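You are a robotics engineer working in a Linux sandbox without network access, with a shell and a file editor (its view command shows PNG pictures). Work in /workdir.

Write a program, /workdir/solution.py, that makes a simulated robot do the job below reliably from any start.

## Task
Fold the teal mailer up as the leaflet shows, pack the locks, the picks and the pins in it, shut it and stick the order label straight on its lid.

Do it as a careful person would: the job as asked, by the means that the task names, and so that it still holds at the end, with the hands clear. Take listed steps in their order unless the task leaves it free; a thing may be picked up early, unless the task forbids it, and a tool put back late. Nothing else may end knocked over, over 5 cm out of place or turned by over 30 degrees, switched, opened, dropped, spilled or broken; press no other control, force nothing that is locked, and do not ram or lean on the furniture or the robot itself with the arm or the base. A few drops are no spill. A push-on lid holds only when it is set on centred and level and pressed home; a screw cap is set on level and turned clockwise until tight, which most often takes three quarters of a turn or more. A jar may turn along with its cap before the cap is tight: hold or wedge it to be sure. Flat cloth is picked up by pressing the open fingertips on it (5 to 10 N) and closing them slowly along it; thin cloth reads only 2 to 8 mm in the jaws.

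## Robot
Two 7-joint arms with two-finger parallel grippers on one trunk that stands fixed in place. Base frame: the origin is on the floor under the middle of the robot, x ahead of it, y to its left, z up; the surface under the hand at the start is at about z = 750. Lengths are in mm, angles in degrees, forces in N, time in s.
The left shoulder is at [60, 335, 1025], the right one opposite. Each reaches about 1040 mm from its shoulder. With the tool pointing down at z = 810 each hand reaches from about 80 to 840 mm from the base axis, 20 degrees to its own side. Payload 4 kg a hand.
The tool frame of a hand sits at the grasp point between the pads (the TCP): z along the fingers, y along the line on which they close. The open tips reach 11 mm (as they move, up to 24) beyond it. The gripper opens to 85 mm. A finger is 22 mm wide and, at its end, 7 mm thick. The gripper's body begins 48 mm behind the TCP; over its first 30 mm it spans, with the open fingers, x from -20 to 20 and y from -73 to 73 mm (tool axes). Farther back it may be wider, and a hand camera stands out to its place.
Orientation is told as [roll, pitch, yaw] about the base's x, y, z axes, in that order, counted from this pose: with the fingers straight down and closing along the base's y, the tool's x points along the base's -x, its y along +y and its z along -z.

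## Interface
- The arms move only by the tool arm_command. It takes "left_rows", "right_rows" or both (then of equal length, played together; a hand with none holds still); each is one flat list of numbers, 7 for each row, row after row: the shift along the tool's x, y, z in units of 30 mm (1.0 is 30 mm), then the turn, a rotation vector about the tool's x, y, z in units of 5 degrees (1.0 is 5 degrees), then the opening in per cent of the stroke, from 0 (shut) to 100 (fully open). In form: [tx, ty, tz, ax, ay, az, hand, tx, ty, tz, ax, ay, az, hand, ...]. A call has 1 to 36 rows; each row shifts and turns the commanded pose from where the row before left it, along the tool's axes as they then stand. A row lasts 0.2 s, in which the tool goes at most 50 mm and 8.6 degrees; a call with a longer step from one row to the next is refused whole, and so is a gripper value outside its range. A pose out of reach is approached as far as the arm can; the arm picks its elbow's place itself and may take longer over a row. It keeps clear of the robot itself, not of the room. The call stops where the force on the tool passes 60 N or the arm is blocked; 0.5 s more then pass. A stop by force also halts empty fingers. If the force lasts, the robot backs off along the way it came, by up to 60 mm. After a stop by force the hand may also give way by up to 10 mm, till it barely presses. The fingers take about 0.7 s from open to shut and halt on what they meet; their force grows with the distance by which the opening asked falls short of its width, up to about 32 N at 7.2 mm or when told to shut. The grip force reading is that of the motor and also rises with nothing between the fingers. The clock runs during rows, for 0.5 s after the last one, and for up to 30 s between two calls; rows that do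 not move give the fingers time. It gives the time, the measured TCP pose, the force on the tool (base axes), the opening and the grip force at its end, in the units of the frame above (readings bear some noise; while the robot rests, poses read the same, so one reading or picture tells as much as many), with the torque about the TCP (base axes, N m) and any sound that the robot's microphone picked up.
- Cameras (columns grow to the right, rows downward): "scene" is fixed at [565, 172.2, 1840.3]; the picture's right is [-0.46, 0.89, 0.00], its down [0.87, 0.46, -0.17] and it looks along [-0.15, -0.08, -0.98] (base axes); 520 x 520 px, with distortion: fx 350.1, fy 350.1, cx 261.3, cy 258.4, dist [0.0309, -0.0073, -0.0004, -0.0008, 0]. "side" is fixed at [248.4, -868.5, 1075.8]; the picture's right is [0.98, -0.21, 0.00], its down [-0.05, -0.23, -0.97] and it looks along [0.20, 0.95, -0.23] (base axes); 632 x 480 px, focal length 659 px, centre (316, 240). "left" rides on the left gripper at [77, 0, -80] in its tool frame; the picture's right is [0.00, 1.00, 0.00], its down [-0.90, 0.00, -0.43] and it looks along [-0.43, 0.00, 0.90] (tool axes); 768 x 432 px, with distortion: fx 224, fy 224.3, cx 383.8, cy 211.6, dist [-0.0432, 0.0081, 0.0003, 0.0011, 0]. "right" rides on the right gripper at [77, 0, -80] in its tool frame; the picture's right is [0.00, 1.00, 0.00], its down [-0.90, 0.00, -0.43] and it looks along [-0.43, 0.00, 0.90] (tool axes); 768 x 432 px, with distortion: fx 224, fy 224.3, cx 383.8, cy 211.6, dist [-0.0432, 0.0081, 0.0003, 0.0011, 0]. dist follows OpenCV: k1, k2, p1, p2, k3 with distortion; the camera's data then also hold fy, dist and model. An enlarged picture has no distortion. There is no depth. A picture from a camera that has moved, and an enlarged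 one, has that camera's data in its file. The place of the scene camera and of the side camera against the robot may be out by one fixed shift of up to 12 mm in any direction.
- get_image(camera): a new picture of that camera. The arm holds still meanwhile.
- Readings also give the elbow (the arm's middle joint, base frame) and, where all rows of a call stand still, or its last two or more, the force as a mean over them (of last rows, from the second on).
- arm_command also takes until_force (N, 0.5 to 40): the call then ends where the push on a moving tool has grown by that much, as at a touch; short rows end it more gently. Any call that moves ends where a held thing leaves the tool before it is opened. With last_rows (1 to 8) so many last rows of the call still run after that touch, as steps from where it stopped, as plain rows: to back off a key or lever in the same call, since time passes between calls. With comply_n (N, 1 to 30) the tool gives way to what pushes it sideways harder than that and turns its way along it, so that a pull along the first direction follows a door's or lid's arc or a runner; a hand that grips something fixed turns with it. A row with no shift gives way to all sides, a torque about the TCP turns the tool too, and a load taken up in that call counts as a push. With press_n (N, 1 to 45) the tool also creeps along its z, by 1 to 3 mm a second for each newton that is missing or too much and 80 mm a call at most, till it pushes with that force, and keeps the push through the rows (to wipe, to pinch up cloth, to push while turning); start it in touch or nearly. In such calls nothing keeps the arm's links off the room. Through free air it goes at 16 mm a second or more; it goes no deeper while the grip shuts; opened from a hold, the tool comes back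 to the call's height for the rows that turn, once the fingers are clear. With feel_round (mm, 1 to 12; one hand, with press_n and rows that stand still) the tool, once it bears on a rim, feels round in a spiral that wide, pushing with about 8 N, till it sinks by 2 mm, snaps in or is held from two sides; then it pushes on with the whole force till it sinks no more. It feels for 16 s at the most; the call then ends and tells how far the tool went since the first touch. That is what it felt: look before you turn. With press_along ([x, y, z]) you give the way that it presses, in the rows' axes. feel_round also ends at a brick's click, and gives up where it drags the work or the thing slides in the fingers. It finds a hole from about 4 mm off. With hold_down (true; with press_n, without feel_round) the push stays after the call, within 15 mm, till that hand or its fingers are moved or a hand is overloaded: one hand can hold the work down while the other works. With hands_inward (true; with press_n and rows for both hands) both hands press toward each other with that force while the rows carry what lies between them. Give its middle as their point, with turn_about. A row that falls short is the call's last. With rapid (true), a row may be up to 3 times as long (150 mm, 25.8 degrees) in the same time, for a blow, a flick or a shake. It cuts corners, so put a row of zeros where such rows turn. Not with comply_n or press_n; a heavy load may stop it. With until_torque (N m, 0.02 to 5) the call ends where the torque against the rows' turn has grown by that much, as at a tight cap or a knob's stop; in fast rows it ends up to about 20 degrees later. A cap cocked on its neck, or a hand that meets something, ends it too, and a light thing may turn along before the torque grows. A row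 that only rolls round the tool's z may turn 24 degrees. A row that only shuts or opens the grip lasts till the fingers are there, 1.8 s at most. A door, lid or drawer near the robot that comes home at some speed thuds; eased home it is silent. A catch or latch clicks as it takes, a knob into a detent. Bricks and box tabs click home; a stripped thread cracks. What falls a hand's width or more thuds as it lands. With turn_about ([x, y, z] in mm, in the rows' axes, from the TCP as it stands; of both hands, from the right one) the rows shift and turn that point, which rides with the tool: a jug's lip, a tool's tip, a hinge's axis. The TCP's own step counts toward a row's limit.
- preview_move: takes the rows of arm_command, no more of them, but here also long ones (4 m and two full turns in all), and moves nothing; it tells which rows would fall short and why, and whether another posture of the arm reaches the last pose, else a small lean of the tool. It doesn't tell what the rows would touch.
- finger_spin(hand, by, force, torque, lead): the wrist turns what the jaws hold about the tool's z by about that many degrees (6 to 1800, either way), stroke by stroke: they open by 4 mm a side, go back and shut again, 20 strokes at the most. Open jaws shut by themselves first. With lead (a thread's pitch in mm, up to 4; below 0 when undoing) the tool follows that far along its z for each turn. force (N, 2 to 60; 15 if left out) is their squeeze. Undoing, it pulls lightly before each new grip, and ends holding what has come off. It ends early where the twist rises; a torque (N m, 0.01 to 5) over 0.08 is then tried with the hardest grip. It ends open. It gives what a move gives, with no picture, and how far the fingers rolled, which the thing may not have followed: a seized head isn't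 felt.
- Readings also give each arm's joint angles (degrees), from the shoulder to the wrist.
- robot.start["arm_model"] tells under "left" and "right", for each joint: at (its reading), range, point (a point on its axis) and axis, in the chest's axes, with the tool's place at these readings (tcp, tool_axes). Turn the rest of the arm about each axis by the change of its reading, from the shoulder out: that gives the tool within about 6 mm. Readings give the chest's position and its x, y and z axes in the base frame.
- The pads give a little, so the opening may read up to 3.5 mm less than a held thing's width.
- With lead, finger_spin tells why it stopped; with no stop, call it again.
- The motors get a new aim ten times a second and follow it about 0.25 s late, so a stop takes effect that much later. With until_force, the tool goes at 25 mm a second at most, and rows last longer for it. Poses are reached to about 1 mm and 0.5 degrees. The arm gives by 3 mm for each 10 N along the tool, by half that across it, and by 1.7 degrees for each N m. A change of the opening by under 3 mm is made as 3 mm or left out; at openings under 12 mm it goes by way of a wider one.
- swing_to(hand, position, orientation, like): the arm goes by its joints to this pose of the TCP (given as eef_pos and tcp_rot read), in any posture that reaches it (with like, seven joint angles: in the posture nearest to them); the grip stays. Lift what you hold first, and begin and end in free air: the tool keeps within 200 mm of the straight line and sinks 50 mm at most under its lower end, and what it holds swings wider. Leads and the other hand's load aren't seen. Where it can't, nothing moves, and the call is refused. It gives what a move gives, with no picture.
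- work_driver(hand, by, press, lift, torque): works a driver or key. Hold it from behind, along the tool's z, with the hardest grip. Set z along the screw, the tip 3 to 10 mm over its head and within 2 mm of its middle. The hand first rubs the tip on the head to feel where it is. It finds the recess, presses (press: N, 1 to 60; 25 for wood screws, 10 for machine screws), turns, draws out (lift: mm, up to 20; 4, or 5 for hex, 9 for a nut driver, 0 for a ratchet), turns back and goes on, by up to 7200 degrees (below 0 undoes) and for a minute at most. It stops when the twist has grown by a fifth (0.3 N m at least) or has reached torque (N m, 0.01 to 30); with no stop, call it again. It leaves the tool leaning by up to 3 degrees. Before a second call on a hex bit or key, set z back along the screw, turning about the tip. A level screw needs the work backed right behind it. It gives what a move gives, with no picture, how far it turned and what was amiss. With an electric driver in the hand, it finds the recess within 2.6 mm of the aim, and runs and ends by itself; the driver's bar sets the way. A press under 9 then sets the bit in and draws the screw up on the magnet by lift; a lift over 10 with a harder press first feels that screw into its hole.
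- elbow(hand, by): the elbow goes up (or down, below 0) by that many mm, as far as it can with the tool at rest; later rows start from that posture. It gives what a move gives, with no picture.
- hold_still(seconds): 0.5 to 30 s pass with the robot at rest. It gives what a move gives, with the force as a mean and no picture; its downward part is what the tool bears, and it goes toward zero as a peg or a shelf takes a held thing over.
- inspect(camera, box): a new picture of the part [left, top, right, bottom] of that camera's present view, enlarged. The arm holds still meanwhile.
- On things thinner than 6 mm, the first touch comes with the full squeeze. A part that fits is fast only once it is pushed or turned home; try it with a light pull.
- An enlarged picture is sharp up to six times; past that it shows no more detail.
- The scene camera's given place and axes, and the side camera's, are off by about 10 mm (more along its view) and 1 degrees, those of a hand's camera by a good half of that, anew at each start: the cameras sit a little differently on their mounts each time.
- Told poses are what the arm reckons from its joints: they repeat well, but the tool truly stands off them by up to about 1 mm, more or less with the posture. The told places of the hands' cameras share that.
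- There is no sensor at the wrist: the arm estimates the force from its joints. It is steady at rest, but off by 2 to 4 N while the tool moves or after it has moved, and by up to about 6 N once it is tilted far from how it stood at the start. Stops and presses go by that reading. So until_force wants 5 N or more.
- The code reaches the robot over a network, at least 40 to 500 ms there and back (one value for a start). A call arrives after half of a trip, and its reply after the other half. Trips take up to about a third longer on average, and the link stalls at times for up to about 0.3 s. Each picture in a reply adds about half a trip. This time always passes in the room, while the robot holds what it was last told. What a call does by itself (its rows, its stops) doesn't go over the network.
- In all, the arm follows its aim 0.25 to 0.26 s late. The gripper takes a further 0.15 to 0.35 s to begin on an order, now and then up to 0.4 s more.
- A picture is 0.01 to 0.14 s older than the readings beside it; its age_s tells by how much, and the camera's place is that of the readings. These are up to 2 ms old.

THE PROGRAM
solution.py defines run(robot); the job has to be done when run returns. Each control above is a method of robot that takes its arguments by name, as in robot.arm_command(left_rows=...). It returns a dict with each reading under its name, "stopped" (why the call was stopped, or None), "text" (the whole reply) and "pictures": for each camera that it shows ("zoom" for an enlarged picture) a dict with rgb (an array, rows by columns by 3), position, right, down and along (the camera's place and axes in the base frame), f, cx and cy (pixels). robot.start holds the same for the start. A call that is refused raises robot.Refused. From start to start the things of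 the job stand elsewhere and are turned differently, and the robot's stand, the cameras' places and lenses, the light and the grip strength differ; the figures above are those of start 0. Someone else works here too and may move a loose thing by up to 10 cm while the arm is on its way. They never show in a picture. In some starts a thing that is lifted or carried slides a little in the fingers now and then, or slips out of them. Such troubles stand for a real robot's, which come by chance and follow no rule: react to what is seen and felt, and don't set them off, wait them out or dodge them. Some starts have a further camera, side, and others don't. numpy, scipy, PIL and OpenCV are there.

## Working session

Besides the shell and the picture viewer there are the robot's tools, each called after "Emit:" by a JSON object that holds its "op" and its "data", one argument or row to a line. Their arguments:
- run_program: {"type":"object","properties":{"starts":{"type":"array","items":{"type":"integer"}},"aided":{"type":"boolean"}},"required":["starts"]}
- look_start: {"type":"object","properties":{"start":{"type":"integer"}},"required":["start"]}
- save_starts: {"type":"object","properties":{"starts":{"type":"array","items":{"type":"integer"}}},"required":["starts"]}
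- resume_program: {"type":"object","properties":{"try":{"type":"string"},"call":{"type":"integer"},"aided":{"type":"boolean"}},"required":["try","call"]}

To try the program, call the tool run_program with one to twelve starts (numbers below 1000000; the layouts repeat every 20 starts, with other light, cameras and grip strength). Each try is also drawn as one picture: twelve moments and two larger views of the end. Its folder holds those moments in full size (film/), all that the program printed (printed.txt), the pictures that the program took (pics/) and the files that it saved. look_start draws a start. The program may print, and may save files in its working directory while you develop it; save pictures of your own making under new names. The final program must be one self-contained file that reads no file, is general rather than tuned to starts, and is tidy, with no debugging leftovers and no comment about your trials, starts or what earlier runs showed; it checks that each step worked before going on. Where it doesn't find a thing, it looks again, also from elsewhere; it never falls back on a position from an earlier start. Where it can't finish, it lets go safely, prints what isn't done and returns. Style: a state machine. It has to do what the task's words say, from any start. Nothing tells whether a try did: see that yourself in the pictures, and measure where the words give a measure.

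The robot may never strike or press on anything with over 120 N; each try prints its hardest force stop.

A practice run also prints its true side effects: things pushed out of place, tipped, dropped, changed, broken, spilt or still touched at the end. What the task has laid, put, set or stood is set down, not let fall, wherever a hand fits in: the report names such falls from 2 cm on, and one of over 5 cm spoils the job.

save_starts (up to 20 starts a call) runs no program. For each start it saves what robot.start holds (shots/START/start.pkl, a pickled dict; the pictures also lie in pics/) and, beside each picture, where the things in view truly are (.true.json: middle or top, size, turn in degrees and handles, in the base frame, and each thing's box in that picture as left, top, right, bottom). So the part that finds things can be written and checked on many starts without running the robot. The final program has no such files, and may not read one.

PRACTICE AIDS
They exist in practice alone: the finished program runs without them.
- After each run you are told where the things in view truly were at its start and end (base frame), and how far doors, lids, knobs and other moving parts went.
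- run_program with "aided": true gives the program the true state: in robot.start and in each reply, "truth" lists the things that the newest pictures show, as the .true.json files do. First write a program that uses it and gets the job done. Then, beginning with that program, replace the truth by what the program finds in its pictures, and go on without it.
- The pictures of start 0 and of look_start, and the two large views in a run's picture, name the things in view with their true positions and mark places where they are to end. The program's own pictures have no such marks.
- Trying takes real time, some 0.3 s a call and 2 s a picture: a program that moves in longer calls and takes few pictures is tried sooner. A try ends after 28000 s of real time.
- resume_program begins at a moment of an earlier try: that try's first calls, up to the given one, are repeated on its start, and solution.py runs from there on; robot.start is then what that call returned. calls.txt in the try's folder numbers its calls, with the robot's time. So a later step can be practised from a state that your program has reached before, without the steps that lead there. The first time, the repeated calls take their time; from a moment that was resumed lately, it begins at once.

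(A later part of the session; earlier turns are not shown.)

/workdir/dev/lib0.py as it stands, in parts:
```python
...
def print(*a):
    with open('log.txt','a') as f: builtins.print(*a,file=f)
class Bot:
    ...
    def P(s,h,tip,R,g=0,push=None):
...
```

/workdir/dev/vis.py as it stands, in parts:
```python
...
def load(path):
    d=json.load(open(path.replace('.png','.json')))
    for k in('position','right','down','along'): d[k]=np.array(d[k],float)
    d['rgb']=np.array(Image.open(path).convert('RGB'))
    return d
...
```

View /tmp/a.png

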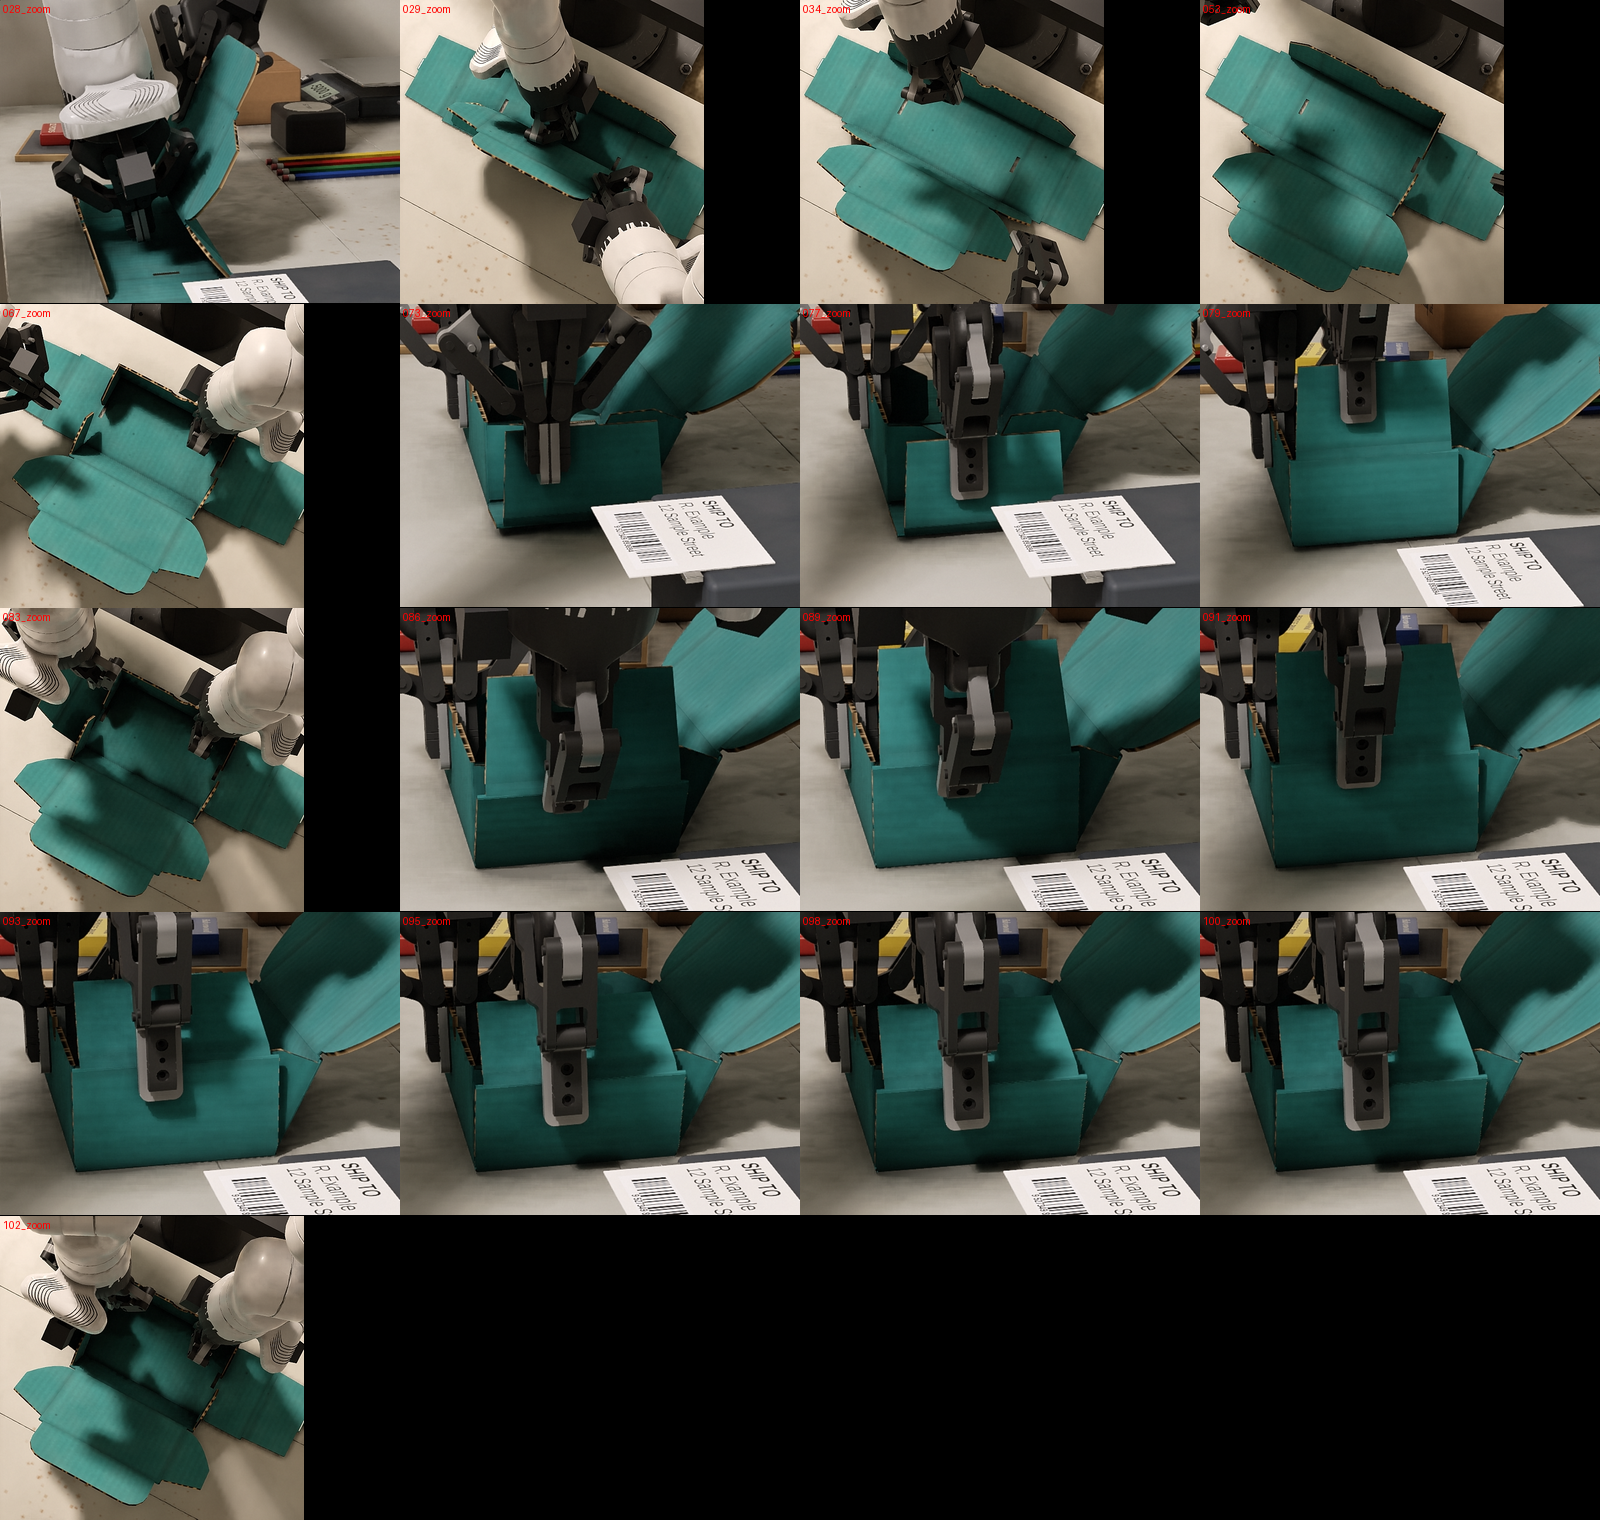

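```bash
cd /workdir; grep -h "ear" runs/013*/log.txt runs/012*/log.txt | sed 's/ d(.*F(/ F(/' | cut -c1-160 | head -14; python3 - <<'E'
import json,pickle,numpy as np
g={'RESUME':None}; exec(open('/workdir/dev/lib0.py').read(),g)
ARM=pickle.load(open('/workdir/shots/0/start.pkl','rb'))['arm_model']
for r in map(json.loads,open('/workdir/runs/021_start0/state.txt')):
    if r['n'] in (10,16,17,21,24,25,26,29,33,37,38,42,47,53,61):
        s=f"{r['n']}"
        for h in('left','right'):
            q=r['m'][h+'_joint angles']; P=g['kinematics'](ARM[h],q)[0]
            s+=f" {h[0]} q{np.round(q).astype(int).tolist()} el{P[3].round().astype(int).tolist()}"
        print(s)
E
```

```text
#24 to 145 r[22 -29 27] F(0.2 -4.6 6.7) | Lfront_ear=-6 Rfront_ear=-6 front=138
#25  r[22 -106 20] F(0.3 0.8 1.3) | Lfront_ear=-1 Rfront_ear=-1 front=75
#26 to 160 r[22 -24 17] F(4.7 -8.7 17.8) | Lfront_ear=-23 Rfront_ear=-23 front=146
#27  r[22 -103 24] F(-0.0 -1.1 0.0) | Lfront_ear=-12 Rfront_ear=-12 front=81
#28 to 175 r[22 -21 6] F(4.1 -6.2 19.0) | Lfront_ear=-74 Rfront_ear=-74 front=160
#29  r[22 -99 27] F(-0.7 0.7 0.5) | Lfront_ear=-37 Rfront_ear=-37 front=88
#30 to 175 r[22 -21 6] F(5.0 -6.9 17.9) | Lfront_ear=-77 Rfront_ear=-77 front=161
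#31 wait 10 Lfront_ear=-78 Rfront_ear=-78 box(1,2,1) -0deg
#32  r[22 -99 27] F(-0.5 -1.4 0.2) | Lfront_ear=-45 Rfront_ear=-45 front=96
10 l q[5, 51, -16, 83, 18, 47, -47] el[384, 308, 1292] r q[79, 46, 40, 114, -88, 29, -62] el[126, -31, 1314]
16 l q[8, 36, 7, 108, -44, 45, -58] el[306, 301, 1365] r q[78, 46, 40, 114, -88, 29, -62] el[128, -32, 1314]
17 l q[9, 43, 11, 92, -33, 77, -78] el[344, 289, 1333] r q[78, 46, 40, 114, -88, 29, -62] el[128, -32, 1314]
21 l q[4, 47, 13, 64, -31, 100, -86] el[369, 314, 1310] r q[78, 46, 40, 114, -88, 29, -62] el[128, -32, 1314]
24 l q[4, 47, 13, 64, -31, 100, -86] el[369, 314, 1310] r q[80, 44, 48, 112, -64, 45, -84] el[117, -38, 1322]
25 l q[-59, 59, -54, 139, 28, 13, 80] el[237, 642, 1245] r q[80, 44, 48, 112, -64, 45, -84] el[117, -38, 1322]
26 l q[-44, 58, -54, 133, 24, 9, 73] el[309, 584, 1250] r q[80, 44, 48, 112, -64, 45, -83] el[117, -38, 1323]
29 l q[-50, 66, -60, 111, 25, 33, 79] el[301, 629, 1198] r q[80, 44, 47, 112, -64, 45, -83] el[118, -39, 1323]
33 l q[-72, 52, -79, 118, 15, 48, 80] el[153, 646, 1287] r q[80, 44, 47, 112, -64, 45, -83] el[117, -38, 1323]
37 l q[31, 29, 7, 133, -47, 19, -70] el[237, 230, 1393] r q[83, 22, 65, 119, -39, 54, -86] el[88, -173, 1414]
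38 l q[31, 29, 7, 133, -46, 19, -71] el[237, 230, 1393] r q[-12, 53, -44, 140, 18, -16, 58] el[384, -407, 1282]
42 l q[31, 29, 7, 132, -46, 20, -71] el[238, 230, 1393] r q[-21, 62, -53, 111, 23, 14, 60] el[402, -472, 1226]
47 l q[31, 29, 7, 132, -46, 20, -71] el[237, 229, 1393] r q[14, 39, -30, 121, 40, 31, 17] el[315, -275, 1355]
53 l q[31, 29, 7, 133, -47, 19, -70] el[238, 230, 1393] r q[57, 36, 22, 111, -22, 37, -20] el[202, -126, 1364]
61 l q[30, 29, 7, 133, -47, 19, -70] el[239, 231, 1393] r q[-2, 41, -31, 126, -84, 18, 62] el[333, -343, 1345]
```

View /workdir/runs/021_start0/film.png

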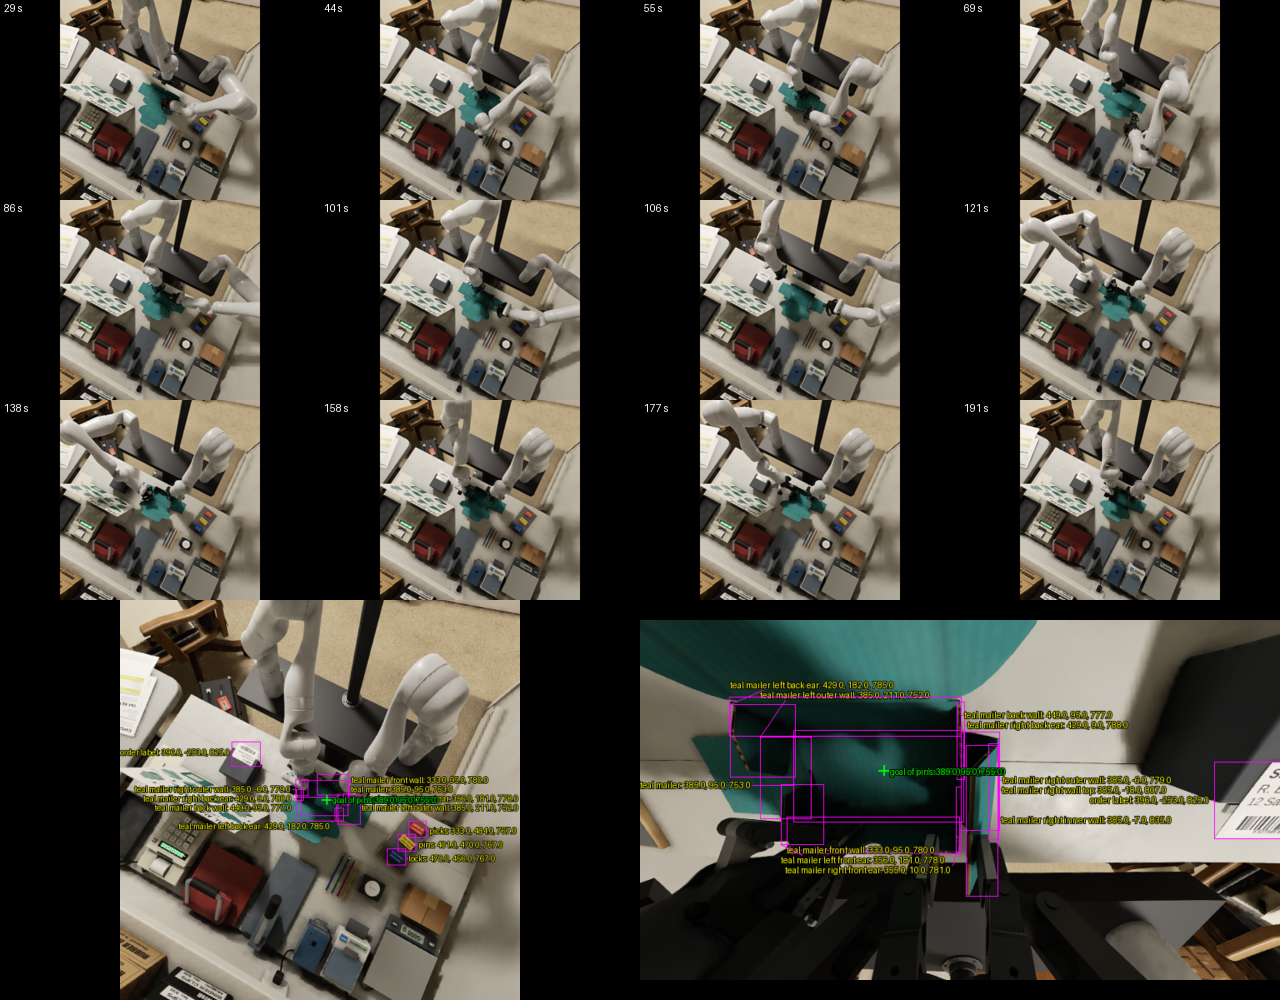

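```bash
cd /workdir; ls; ls dev; cat dev/lib0.py
```

```text
__pycache__
dev
pics
runs
shots
solution.py
start0
e1.py
e2.py
e3.py
e4.py
e5.py
e6.py
fitk.py
layouts.pkl
lib0.py
log.sh
mk.py
sheet.py
st.py
vis.py
import numpy as np, cv2, math
from scipy.spatial.transform import Rotation as Rot
R0 = np.diag([-1.0, 1.0, -1.0])
HANDS=('left','right')
np.set_printoptions(precision=1,suppress=True,linewidth=200)
def rpy2R(rpy): return Rot.from_euler('xyz', rpy, degrees=True).as_matrix() @ R0
def R2rpy(R): return Rot.from_matrix(R @ R0.T).as_euler('xyz', degrees=True)
def unit(v):
    v=np.asarray(v,float); return v/np.linalg.norm(v)
def rot(axis,deg): return Rot.from_rotvec(unit(axis)*math.radians(deg)).as_matrix()
def sind(a): return math.sin(math.radians(a))
def cosd(a): return math.cos(math.radians(a))
def frame(z, x):
    z=unit(z); x=np.asarray(x,float); x=unit(x-z*(x@z)); return np.column_stack([x,np.cross(z,x),z])
def reach(g):
    y=37-42.5*(1-g/100); return 11+math.sqrt(57.5**2-y*y)-44
import builtins
_LOG=[]
def print(*a):
    with open('log.txt','a') as f: builtins.print(*a,file=f)
class Bot:
    def __init__(s, robot):
        s.r=robot; s.last=robot.start
        s.p={};s.R={}
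        for h in HANDS: s.sync(h)
        s.g={h:float(np.clip(s.last[h+'_opening']/0.85,0,100)) for h in HANDS}
        for h in HANDS:
            if s.g[h]<3: s.g[h]=0
        s.o=np.zeros(3); s.B=np.eye(3); s.n=0; s.seen={}
        if RESUME:
            s.n=RESUME['n']; s.o=np.array(RESUME['o']); s.B=np.array(RESUME['B']); s.g=RESUME['g']
            s.p={h:np.array(v) for h,v in RESUME['p'].items()}; s.R={h:np.array(v) for h,v in RESUME['R'].items()}
    def dump(s):
        import json
        with open('state.txt','a') as f: f.write(json.dumps(dict(n=s.n,o=s.o.tolist(),B=s.B.tolist(),g=s.g,p={h:v.tolist() for h,v in s.p.items()},R={h:v.tolist() for h,v in s.R.items()},m={k:list(map(float,s.last[k])) for k in s.last if k.endswith(('eef_pos','tcp_rot','joint angles','wrist_force','wrist_torque'))}))+'\n')
    def wait(s,t):
        s.last=s.r.hold_still(seconds=t); s.n+=1; s.dump(); print(f'#{s.n} wait {t}',s.angles(quiet=True)['txt'])
    def setbox(s,c,yaw):
        s.o=np.array([c[0],c[1],750.]); s.B=rot([0,0,1],yaw)
    def sync(s,h):
        s.p[h]=np.array(s.last[h+'_eef_pos']); s.R[h]=rpy2R(s.last[h+'_tcp_rot'])
    def W(s,tip,R,g):
        R=s.B@R
        return (s.o+s.B@np.array(tip,float)-R[:,2]*reach(g),R,g)
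    def tip(s,h,meas=True):
        if meas:
            R=rpy2R(s.last[h+'_tcp_rot']); p=np.array(s.last[h+'_eef_pos'])
        else: R,p=s.R[h],s.p[h]
        return s.B.T@(p+R[:,2]*reach(s.g[h])-s.o)
    def line(s,start,wps,step=40,ang=8):
        out=[]; p0,Ra,_=start
        for p,R,g in wps:
            rv=Rot.from_matrix(Ra.T@R).as_rotvec(); roll=np.linalg.norm(p-p0)<1e-6 and np.linalg.norm(rv[:2])<1e-6
            n=max(1,math.ceil(np.linalg.norm(p-p0)/step-1e-6),math.ceil(np.degrees(np.linalg.norm(rv))/(23 if roll and ang>=8 else ang)-1e-6))
            out+=[(p0+(p-p0)*i/n,Ra@Rot.from_rotvec(rv*i/n).as_matrix(),g) for i in range(1,n+1)]
            p0,Ra=p,R
        return out
    def cur(s,h): return (s.p[h],s.R[h],s.g[h])
    def limb(s,h,p,R):
        sh=np.array([60,335 if h=='left' else -335,1025.]); w=p-310*R[:,2]; d=np.linalg.norm(w-sh); e=(w-sh)/d; d=min(max(d,150),730)
        a=(421**2-314**2+d*d)/(2*d)
        return sh,sh+e*a+unit(Z-e*e[2])*math.sqrt(max(421**2-a*a,1)),w
    def P(s,h,tip,R,g=0,push=None):
        p,R,g=s.W(tip,R,g)
        if push is None: return p,R,g
        F=s.B@np.array(push,float); sh,el,w=s.limb(h,p,R); z=R[:,2]; t=p+z*reach(g)
        n=unit(np.cross(el-sh,w-el)); m=unit(np.cross(w-el,z)+1e-6*n)
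        d=0.3*z*(z@F)+0.15*(F-z*(z@F)); turn=np.zeros(3)
        for at,ax,k in ((sh,Z,1030),(sh,n,1030),(sh,unit(el-sh),1030),(el,n,1030),(w,unit(w-el),700),(w,m,700)):
            a=ax*(ax@np.cross(t-at,F))/1000/k; turn+=a; d+=np.cross(a,p-at)
        return p+d,Rot.from_rotvec(turn).as_matrix()@R,g
    def twist(s,h,p,R):
        sh,el,w=s.limb(h,p,R)
        r=R.T@(el-w); return -math.degrees(math.atan2(r[1],r[0]))%360
    def swing(s,h,goal,start=None,spin_at=0):
        p0,Ra,g0=start or s.cur(h); p1,Rb,g=goal
        ax=np.cross(Ra[:,2],Rb[:,2]); an=math.degrees(math.atan2(np.linalg.norm(ax),Ra[:,2]@Rb[:,2])); ax=ax if an>1e-4 else Z
        M=(rot(ax,an)@Ra).T@Rb; d=math.degrees(math.atan2(M[1,0],M[0,0]))
        n=max(1,math.ceil(np.linalg.norm(p1-p0)/45),math.ceil(an/6))
        mid=[(p0+(p1-p0)*i/n,rot(ax,an*i/n)@Ra) for i in range(n+1)]
        tw=np.degrees(np.unwrap(np.radians([s.twist(h,*m) for m in mid])))
        j7=s.last[h+'_joint angles'][6]; t0=180+j7 if h=='left' else 180-j7
        tw+=360*round((t0-tw[0])/360)
        end=(tw[-1]+d)%360; d=end-tw[-1]
        # share of the roll done before, during and after the travel
        lo=lambda t:np.clip(t,25,335)
        pre=0; dur=float(np.clip(d,-5*n,5*n)); rest=d-dur
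        path=tw+dur*np.arange(n+1)/n
        cands=[rest*k for k in ((1,.75,.5,.25,0) if spin_at==0 else (0,.25,.5,.75,1))]
        pre=min(cands,key=lambda c:round(np.abs(path+c-lo(path+c)).max()/5))
        out=[]
        def roll(p,R,a):
            k=math.ceil(abs(a)/23-1e-9); return [(p,R@rot(Z,a*i/k),g) for i in range(1,k+1)]
        out+=roll(p0,Ra,pre)
        out+=[(mid[i][0],mid[i][1]@rot(Z,pre+dur*i/n),g) for i in range(1,n+1)]
        out+=roll(p1,out[-1][1],rest-pre)
        return out
    def fly(s,h,pre,goal,post=(),step=40,spin_at=0):
        out=s.line(s.cur(h),pre,step); st=out[-1] if out else s.cur(h)
        out+=s.swing(h,goal,st,spin_at)
        return out+s.line(out[-1],post,step)
    def up(s,h,z,g=None):
        p,R,g0=s.cur(h); tipz=p[2]+R[2,2]*reach(g0)
        return (p+Z*max(0,750+z-tipz),R,g0 if g is None else g)
    def send(s,paths,tag='',**kw):
        N=max(len(v) for v in paths.values())
        paths={h:list(v)+[v[-1]]*(N-len(v)) for h,v in paths.items()}
        for i in range(0,N,36):
            rows={}
            for h,v in paths.items():
                p0,Ra=s.p[h],s.R[h]; rows[h]=[]
                for p,R,g in v[i:i+36]:
                    r=[*(Ra.T@(p-p0)/30),*(np.degrees(Rot.from_matrix(Ra.T@R).as_rotvec())/5)]
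                    rows[h]+=[round(float(x),7) for x in r]+[float(g)]; p0,Ra=p,R
                s.p[h],s.R[h],s.g[h]=p0,Ra,g
            s.last=s.r.arm_command(**{h+'_rows':r for h,r in rows.items()},**kw); s.n+=1
            extra=[l for l in s.last['text'].split('\n') if not l.startswith(('left','right','chest','time_s','stopped in'))]
            if extra: print('   TEXT',extra)
            if s.last['stopped'] or any('short' in l for l in extra):
                for h in rows: s.sync(h)
                break
        f=lambda v,d=1:' '.join(f'{x:.{d}f}' for x in v)
        txt=f'#{s.n} {tag}'
        for h,v in paths.items():
            e=np.degrees(Rot.from_matrix(v[-1][1].T@rpy2R(s.last[h+'_tcp_rot'])).magnitude())
            aim=s.B.T@(v[-1][0]+v[-1][1][:,2]*reach(v[-1][2])-s.o); d=s.tip(h)-aim; aim=s.tip(h); F=s.B.T@np.array(s.last[h+'_wrist_force'])
            txt+=f" {h[0]}[{f(aim,0)}]"+(f" d{np.linalg.norm(d):.0f}" if np.linalg.norm(d)>2.5 else '')+(f' {e:.0f}deg' if e>2.5 else '')+(f" F({f(F,0)})" if np.abs(F).max()>2.5 else '')
            if s.g[h]<90 and s.last[h+'_opening']>s.g[h]*.85+1: txt+=f" op{s.last[h+'_opening']:.1f}"
        if s.last['stopped']: txt+=' STOP '+s.last['stopped'][:100]
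        print(txt,'|',s.angles(quiet=True)['txt']); s.dump()
        return s.last
    def play(s,paths,step=40,ang=8,tag='',**kw):
        out={h:[] for h in paths}; cur={h:s.cur(h) for h in paths}
        for k in range(max(len(v) for v in paths.values())):
            goal={h:v[min(k,len(v)-1)] for h,v in paths.items()}
            n=max(len(s.line(cur[h],[goal[h]],step,min(ang,7.99))) for h in paths)
            for h in paths:
                p0,Ra,_=cur[h]; p,R,g=goal[h]; rv=Rot.from_matrix(Ra.T@R).as_rotvec()
                out[h]+=[(p0+(p-p0)*i/n,Ra@Rot.from_rotvec(rv*i/n).as_matrix(),g) for i in range(1,n+1)]
            cur=goal
        return s.send(out,tag,**kw)
    def go(s,h,*wps,**kw): return s.play({h:[s.P(h,*w) for w in wps]},**kw)
    def two(s,paths,**kw): return s.play({h:[s.P(h,*w) for w in v] for h,v in paths.items()},**kw)
    def path(s,h,over=None,to=(),slow=(),lift=None,spin_at=0):
        out=s.line(s.cur(h),[s.up(h,lift)]) if lift else []
        last=lambda:out[-1] if out else s.cur(h)
        if over is not None: out+=s.swing(h,s.P(h,*over),last(),spin_at)
        out+=s.line(last(),[s.P(h,*w) for w in to])
        return out+s.line(last(),[s.P(h,*w) for w in slow],7)
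    def all(s):
        s.look('scene',(0,20,30),190)
    def look(s,cam,c=(0,0,20),r=160,show=True):
        pic=s.r.start['pictures'].get(cam) if cam in('scene','side') else None
        if cam in ('scene','side'):
            pic=CAMS[cam]
            d=s.o+s.B@np.array(c,float)-pic[0]; z=d@pic[3]
            x,y=pic[5]+pic[4]*(d@pic[1])/z,pic[6]+pic[4]*(d@pic[2])/z; k=pic[4]*r/z
            a=0.76 if cam=='side' else 1
            out=s.r.inspect(camera=cam,box=[int(max(0,x-k)),int(max(0,y-k*a)),int(x+k),int(y+k*a)])
        else: out=s.r.get_image(camera=cam)
        s.n+=1
        if show: s.angles(out)
        s.dump()
        return out
    def angles(s,out=None,quiet=False):
        out=out or s.last; t=out.get('truth') or []
        txt=[]; A={short(x['name']):x.get('now',x) for x in t}
        for k,x in A.items():
            if k=='teal_mailer':
                c=s.B.T@(np.array(x['centre'])-s.o); yaw=x['yaw']-np.degrees(np.arctan2(s.B[1,0],s.B[0,0]))
                st=f"box({c[0]:.0f},{c[1]:.0f},{c[2]:.0f}) {yaw:.0f}deg"+(f" tilt {x['tilt']}" if x['tilt'] else '')
            elif not isinstance(x,dict): st=f'{x:.0f}'.replace('-0','0')
            else: continue
            if s.seen.get(k,'0')!=st: txt.append(st if k=='teal_mailer' else f'{k}={st}')
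            s.seen[k]=st
        A['txt']=' '.join(sorted(txt))
        if not quiet and txt: print(f'#{s.n}   ',A['txt'])
        return A
def short(n):
    return n.replace('teal mailer ','').replace('right ','R').replace('left ','L').replace(' wall','').replace(' ','_')
Z=np.array([0,0,1.])
def lean(d,t,cam):
    d=unit(d); return frame(-d*sind(t)-Z*cosd(t),cam)
def relocate(b):
    A=b.angles(quiet=True)['teal_mailer']; b.setbox(A['centre'],A['yaw'])

def tilt(du,dv,cam):
    # hand leans by du degrees toward +u and dv degrees toward +v
    t=math.hypot(du,dv)
    return lean([du,dv,0] if t>1e-9 else [1,0,0],t,cam)
def press_z(R):
    c=abs(R[2,2]); return 2.6+11*abs(R[2,0])+7*abs(R[2,1])
def HAND(s): return 'right' if s>0 else 'left'
def pw(t,keys):
    keys=np.array(keys,float); return np.array([np.interp(t,keys[:,0],keys[:,k]) for k in range(1,keys.shape[1])])

def kinematics(m,q):
    R=np.eye(3); t=np.zeros(3); P=[];A=[]
    for p,a,d in zip(m['point'],m['axis'],np.array(q)-m['at']):
        p=R@p+t; a=R@unit(a); P.append(p);A.append(a); Q=rot(a,d); R=Q@R; t=Q@(t-p)+p
    return np.array(P)+[0,0,1025],np.array(A),R@m['tcp']+t+[0,0,1025],R@np.array(m['tool_axes']).T
```

```bash
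cd /workdir; cat dev/st.py; cat dev/e5.py; cat dev/mk.py; cat dev/log.sh; cat dev/sheet.py; cat dev/vis.py
```

```text
def front(b):
    RL=tilt(-40,0,[-1,0,0]); RR=tilt(0,1,[0,-1,0]); z=press_z(RL)
    b.send({'left':b.path('left',([-150,0,200],RL)),'right':b.path('right',([60,-120,200],RR))})
    b.send({'left':b.path('left',None,[([30,-5,20],RL)],[([30,-5,z],RL,0,[0,0,-35])]),
            'right':b.path('right',None,[([22,-124,25],RR)],[([22,-124,0],RR,0,[0,0,-2])])})
    F=13
    b.two({'left':[([30,-5,z],RL,0,[0,0,-35]),([30,-5,z],RL,0,[0,-F,-35])],'right':[([22,-117.5,0],RR,0,[0,0,-2])]+[([22,-62.5-55*cosd(a)-1.4*sind(a),53*sind(a)],RR,0,[0,F,pw(a,[(0,-2),(3,4),(20,2),(45,-3)])[0]]) for a in range(0,46,3)]},step=4,tag='lift')
    b.two({'left':[([30,-5,z],RL,0,[0,0,-15]),([30,-5,20],RL),([0,32,20],RL),([0,32,z],RL),([0,32,z],RL,0,[0,-3,-30])],'right':[([22,-125,38],RR),([22,-125,5],RR)]},step=10)
    def at(a):
        if a<=90: return ([22,-51.5-11-1.4-55*cosd(a),max(5,55*sind(a)-15)],RR,0)
        return ([22,-51.5-11-1.4*sind(a)-42*cosd(a),1.4-1.4*cosd(a)+42*sind(a)],RR,0)
    b.go('right',*[at(a) for a in range(15,136,8)],step=10,tag='over')
    b.wait(4)
    b.go('right',*[at(a) for a in range(125,54,-10)],([22,-110,90],RR,0),step=14)
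    b.go('left',([0,32,20],RL,0),([-100,32,150],RL,0))
def back(b):
    H=tilt(20,-12,[1,0,0]); hp=np.array([-15,-4,press_z(H)])
    n=unit([-0.33,0.944,0]); RL=lean(n,-1,n); e=np.array([-97,194.5,0])
    b.send({'left':b.path('left',(e+n*18+Z*120,RL),[(e+n*18+Z*20,RL)],[(e+n*18,RL,0,[0,0,-3])]),'right':b.path('right',(hp+Z*100,H),[(hp+Z*15,H)],[(hp,H,0,[0,0,-30])])})
    F=9
    def arc(a): return ([-97,107+87.5*cosd(a)+1.4*sind(a),85*sind(a)]+n*11,RL,0,-n*F+Z*pw(a,[(0,-3),(3,1),(20,0),(45,-3)])[0])
    b.two({'left':[(e+n*11,RL,0,[0,0,-3])]+[arc(a) for a in (*range(0,21,2),*range(23,42,3))],'right':[(hp,H,0,[0,0,-30]),(hp,H,0,n*F-Z*30)]},step=5,tag='lift')
    b.two({'left':[([-100,v,z],tilt(-ln,0,n)) for v,z,ln in ((174,59,3),(162,64,7),(148,68,12),(133,70,16),(118,70,20),(98,68,20))],'right':[(hp,H,0,[0,3,-30])]},step=10)
    G=tilt(-25,0,[-1,0,0])
    b.go('left',([-104,150,72],tilt(-20,0,n)),([-110,180,90],tilt(-20,0,n)),([-115,180,130],tilt(-20,0,n)),step=25)
    b.send({'left':b.path('left',([-105,140,120],G,100),[([-105,140,120],G,100),([-100,140,75],G,100),([-84,140,42],G,100)])})
    b.look('side',(0,100,80),170)
    b.go('left',([-76,122,50],G,70),([-72,110,59],G,30),([-72,107,59],G,0),([-72,107,59],G,0),([-72,107,59],G,0),step=25,tag='grip')
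    def held(t1):
        back=pw(t1,[(0,0),(60,0),(135,28)])[0]; Q=rot([1,0,0],-back)
        p=np.array([0,51.5+55.5*cosd(t1),1.35+55.5*sind(t1)])+Q@[-72,0,58]
        f=pw(t1,[(0,0,1),(45,-2,1),(90,-4,-2),(110,-3,-5),(135,-1,-8)])
        return (p,Q@G,0,[0,*f])
    b.go('left',*[held(t) for t in (*range(10,111,10),117,123,129,135)],step=10,tag='over')
    b.look('side',(0,30,80),170); b.all()
    b.wait(3)
    p,R,_,_=held(135); p=np.array([0,51.5+55.5*cosd(85),55])+rot([1,0,0],-28)@[-72,0,58]
    b.go('left',(p,R,0),(p,R,30),(p+[0,5,0],R,80),(p+[0,10,0],R,100),(p+[0,10,0]-R[:,2]*110,R,100),step=25)
    b.go('right',(hp+Z*20,H),(hp+[30,-10,120],H))
    b.all()
def hold(b,s,lean_=12):
    h=HAND(s); R=tilt(lean_*s,0,[s,0,0])
    b.send({h:b.path(h,([55*s,-58,110],R,45),[([35*s,-58,20],R,45)],[([35*s,-53,20],R,25),([35*s,-51.5,20],R,0),([35*s,-51.5,20],R,0),([35*s,-51.5,20],R,0),([35*s,-51.5,20],R,0,[0,0,-4])],lift=110)},tag='hold')
def release(b,s):
    h=HAND(s); R=b.B.T@b.R[h]
    b.go(h,([35*s,-51.5,20],R,0),([35*s,-53,20],R,30),([35*s,-57,20],R,45),([35*s,-57,20],R,45),([55*s,-57,110],R,45),tag='release')
def ear(b,s,f,wall,top):
    # f=-1 front, +1 back
    h=HAND(s); R=tilt(40*s,0,[-s,0,0])
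    up=np.array([0,f*cosd(wall),sind(wall)]); nn=np.array([0,-f*sind(wall),cosd(wall)]); o=np.array([s,0,0.])
    base=np.array([85*s,51.5*f,1.35])+up*18
    def at(a):
        out=o*sind(a)-nn*cosd(a); rho=1.35+11*abs(out@R[:,0])+7*abs(out@R[:,1])
        return (base+32*(o*cosd(a)+nn*sind(a))+out*rho,R)
    p=at(0)[0]+[4*s,f*16,0]
    b.send({h:b.path(h,(p+[75*s,0,90],R),[(p,R)],lift=110)})
    b.go(h,*[at(a) for a in np.linspace(0,top,14)],step=12,tag='ear')
    b.wait(3)
    b.go(h,*[at(a) for a in np.linspace(top,75,5)[1:]],(at(75)[0]+[25*s,0,30],R),step=20)
def side(b,s):
    h=HAND(s); o=HAND(-s); RL=tilt(-s,0,[-s,0,0]); V=-25; F=6
    hp=([-35*s,-51.5,20],tilt(-12*s,0,[-s,0,0]),0)
    b.send({h:b.path(h,([222*s,V,110],RL),[([222*s,V,20],RL)],[([222*s,V,0],RL,0,[0,0,-3])],lift=110)})
    def arc(a): return ([s*(147+57.5*cosd(a)+1.4*sind(a)+11),V,55*sind(a)],RL,0,[-s*F,0,pw(a,[(0,-3),(3,1),(20,0),(45,-2)])[0]])
    b.two({h:[([215.5*s,V,0],RL,0,[0,0,-3])]+[arc(a) for a in range(0,22,3)],o:[(*hp,[0,0,-5]),(*hp,[s*F,0,-8])]},step=4,tag='lift')
    b.go(h,*[arc(a) for a in range(24,43,3)],step=5)
    b.two({h:[([u*s,V,z],RL) for u,z in ((190,38),(178,39),(166,39),(154,39))],o:[(*hp,[0,0,-5])]},step=10)
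    b.look('side',(s*120,0,40),120)
    G=tilt(0,0,[0,1,0]); V=-12
    b.send({h:b.path(h,None,[([205*s,-25,42],RL),([205*s,-25,80],RL)])})
    b.send({h:b.path(h,([175*s,V,80],G,75),[([175*s,V,80],G,75),([175*s,V,26],G,75)],[([160*s,V,26],G,45),([149*s,V,26],G,15),([148*s,V,26],G,0),([148*s,V,26],G,0),([148*s,V,26],G,0)])},tag='grip')
    b.look('side',(s*120,0,40),120)
    def held(t): return ([s*(88+55.4*cosd(t)+pw(t,[(0,4.6),(90,0)])[0]),V,1.35+55.4*sind(t)+pw(t,[(0,24.6),(90,26)])[0]],G)
    b.go(h,*[held(t) for t in range(10,91,10)],step=10,tag='outer')
    b.look('side',(s*100,0,60),120)
    b.wait(3)
    b.go(h,(held(70)[0],G,0),(held(60)[0],G,50),(held(55)[0],G,70),([125*s,V,115],G,70),step=25)
    b.all()
    def jaw(lean_,op,u,z):
        R=tilt(s*lean_,0,[0,1,0]); across=np.array([-s*cosd(lean_),0,sind(lean_)])
        return (np.array([s*u,V,z])+across*op/2,R,op/0.85)
    b.go(h,jaw(0,60,200,115),jaw(40,60,195,70),jaw(40,60,185,42))
    for seg in ([(40,60,140,42),(40,60,115,42)],[(40,60,91,42)],[(30,52,91,42),(18,45,90.5,40)],[(8,40,90,34),(0,35,90,26)],[(0,25,90,20),(0,15,90,18)],[(0,9,89.4,18),(0,9,89.4,18)],[(0,3,86.2,18),(0,3,86.2,18)]):
        b.go(h,*[jaw(*k) for k in seg],step=9,tag=str(seg[-1]))
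        b.look('side',(s*80,0,50),100,show=False)
    b.go(h,jaw(0,25,97,18),jaw(0,25,97,18),jaw(0,25,97,110))
    b.all()
def run(robot):
    b=Bot(robot); b.all(); relocate(b); back(b)
    relocate(b); hold(b,1); relocate(b); ear(b,-1,-1,90,158); ear(b,-1,1,74,160)
    b.go('left',([-170,0,150],b.B.T@b.R['left']))
    release(b,1); b.go('right',([170,-50,150],b.B.T@b.R['right'])); b.all(); relocate(b)
    hold(b,-1); relocate(b); ear(b,1,-1,90,158); ear(b,1,1,74,160); b.all(); relocate(b)
    side(b,1)
import sys,pickle,glob,json
n=int(sys.argv[2]); st=pickle.load(open(f'/workdir/shots/{n}/start.pkl','rb'))
c={k:[p['position'].tolist(),p['right'].tolist(),p['down'].tolist(),p['along'].tolist(),p['f'],p['cx'],p['cy']] for k,p in st['pictures'].items() if k in('scene','side')}
res=None
if len(sys.argv)>3:
    d=glob.glob(f'/workdir/runs/{int(sys.argv[3]):03d}_*')[0]
    res=[r for r in map(json.loads,open(d+'/state.txt')) if r['n']<=int(sys.argv[4])][-1]; assert res['n']==int(sys.argv[4]),res['n']
src=open('/workdir/dev/lib0.py').read()+f"CAMS={{k:[np.array(x) for x in v] for k,v in {c!r}.items()}}\nRESUME={res!r}\nARM={st['arm_model']!r}\n"+open('/workdir/dev/st.py').read()+open(f'/workdir/dev/{sys.argv[1]}.py').read()
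open('/workdir/solution.py','w').write(src)
#!/bin/bash
d=$(ls -dt /workdir/runs/*/ | head -1); cat $d/log.txt 2>/dev/null | cut -c1-${1:-220}; tail -5 $d/printed.txt | cut -c1-300
import sys,glob,os
from PIL import Image, ImageDraw
run=sys.argv[1]
d=sorted(glob.glob('/workdir/runs/*'),key=os.path.getmtime)[-1] if run=='l' else sorted(glob.glob(f'/workdir/runs/{int(run):03d}_*'))[0]
fs=[f for f in sorted(glob.glob(d+'/pics/*.png')) if not os.path.basename(f).startswith('000')]
w=int(sys.argv[2]) if len(sys.argv)>2 else 480
if len(sys.argv)>3:
    sel=sys.argv[3]
    if ':' in sel: fs=eval(f'fs[{sel}]')
    elif sel[0].isalpha(): fs=[f for f in fs if sel in f.split('/')[-1]]
    else: fs=[f for f in fs if str(int(os.path.basename(f).split('_')[0])) in sel.split(',')]
nc=min(len(fs),max(1,1600//w)); ims=[]
for f in fs:
    im=Image.open(f).convert('RGB'); k=min(w/im.width,0.76*w/im.height); im=im.resize((int(im.width*k),int(im.height*k)),Image.LANCZOS)
    ImageDraw.Draw(im).text((3,3),os.path.basename(f)[:-4],fill=(255,0,0)); ims.append(im)
h=max(i.height for i in ims)
W=Image.new('RGB',(nc*w,h*((len(ims)+nc-1)//nc)))
for i,im in enumerate(ims): W.paste(im,((i%nc)*w,(i//nc)*h))
W.save('/tmp/a.png'); print(d,len(fs),W.size)
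import numpy as np, cv2, json
from PIL import Image
def load(path):
    d=json.load(open(path.replace('.png','.json')))
    for k in('position','right','down','along'): d[k]=np.array(d[k],float)
    d['rgb']=np.array(Image.open(path).convert('RGB'))
    return d
def project(c,P):
    P=np.asarray(P,float)-c['position']
    z=P@c['along']; x=(P@c['right'])/z; y=(P@c['down'])/z
    if 'dist' in c:
        k1,k2,p1,p2,k3=c['dist']; r2=x*x+y*y; k=1+r2*(k1+r2*(k2+r2*k3))
        x,y=x*k+2*p1*x*y+p2*(r2+2*x*x), y*k+p1*(r2+2*y*y)+2*p2*x*y
    return np.stack([c['cx']+c['f']*x,c['cy']+c.get('fy',c['f'])*y],-1)
def rect(c,x0,x1,y0,y1,z,s):
    X,Y=np.meshgrid(np.arange(x1,x0,-1/s),np.arange(y1,y0,-1/s),indexing='ij')
    uv=project(c,np.stack([X,Y,np.full_like(X,z)],-1)).astype(np.float32)
    return cv2.remap(c['rgb'],uv[...,0],uv[...,1],cv2.INTER_CUBIC)
```

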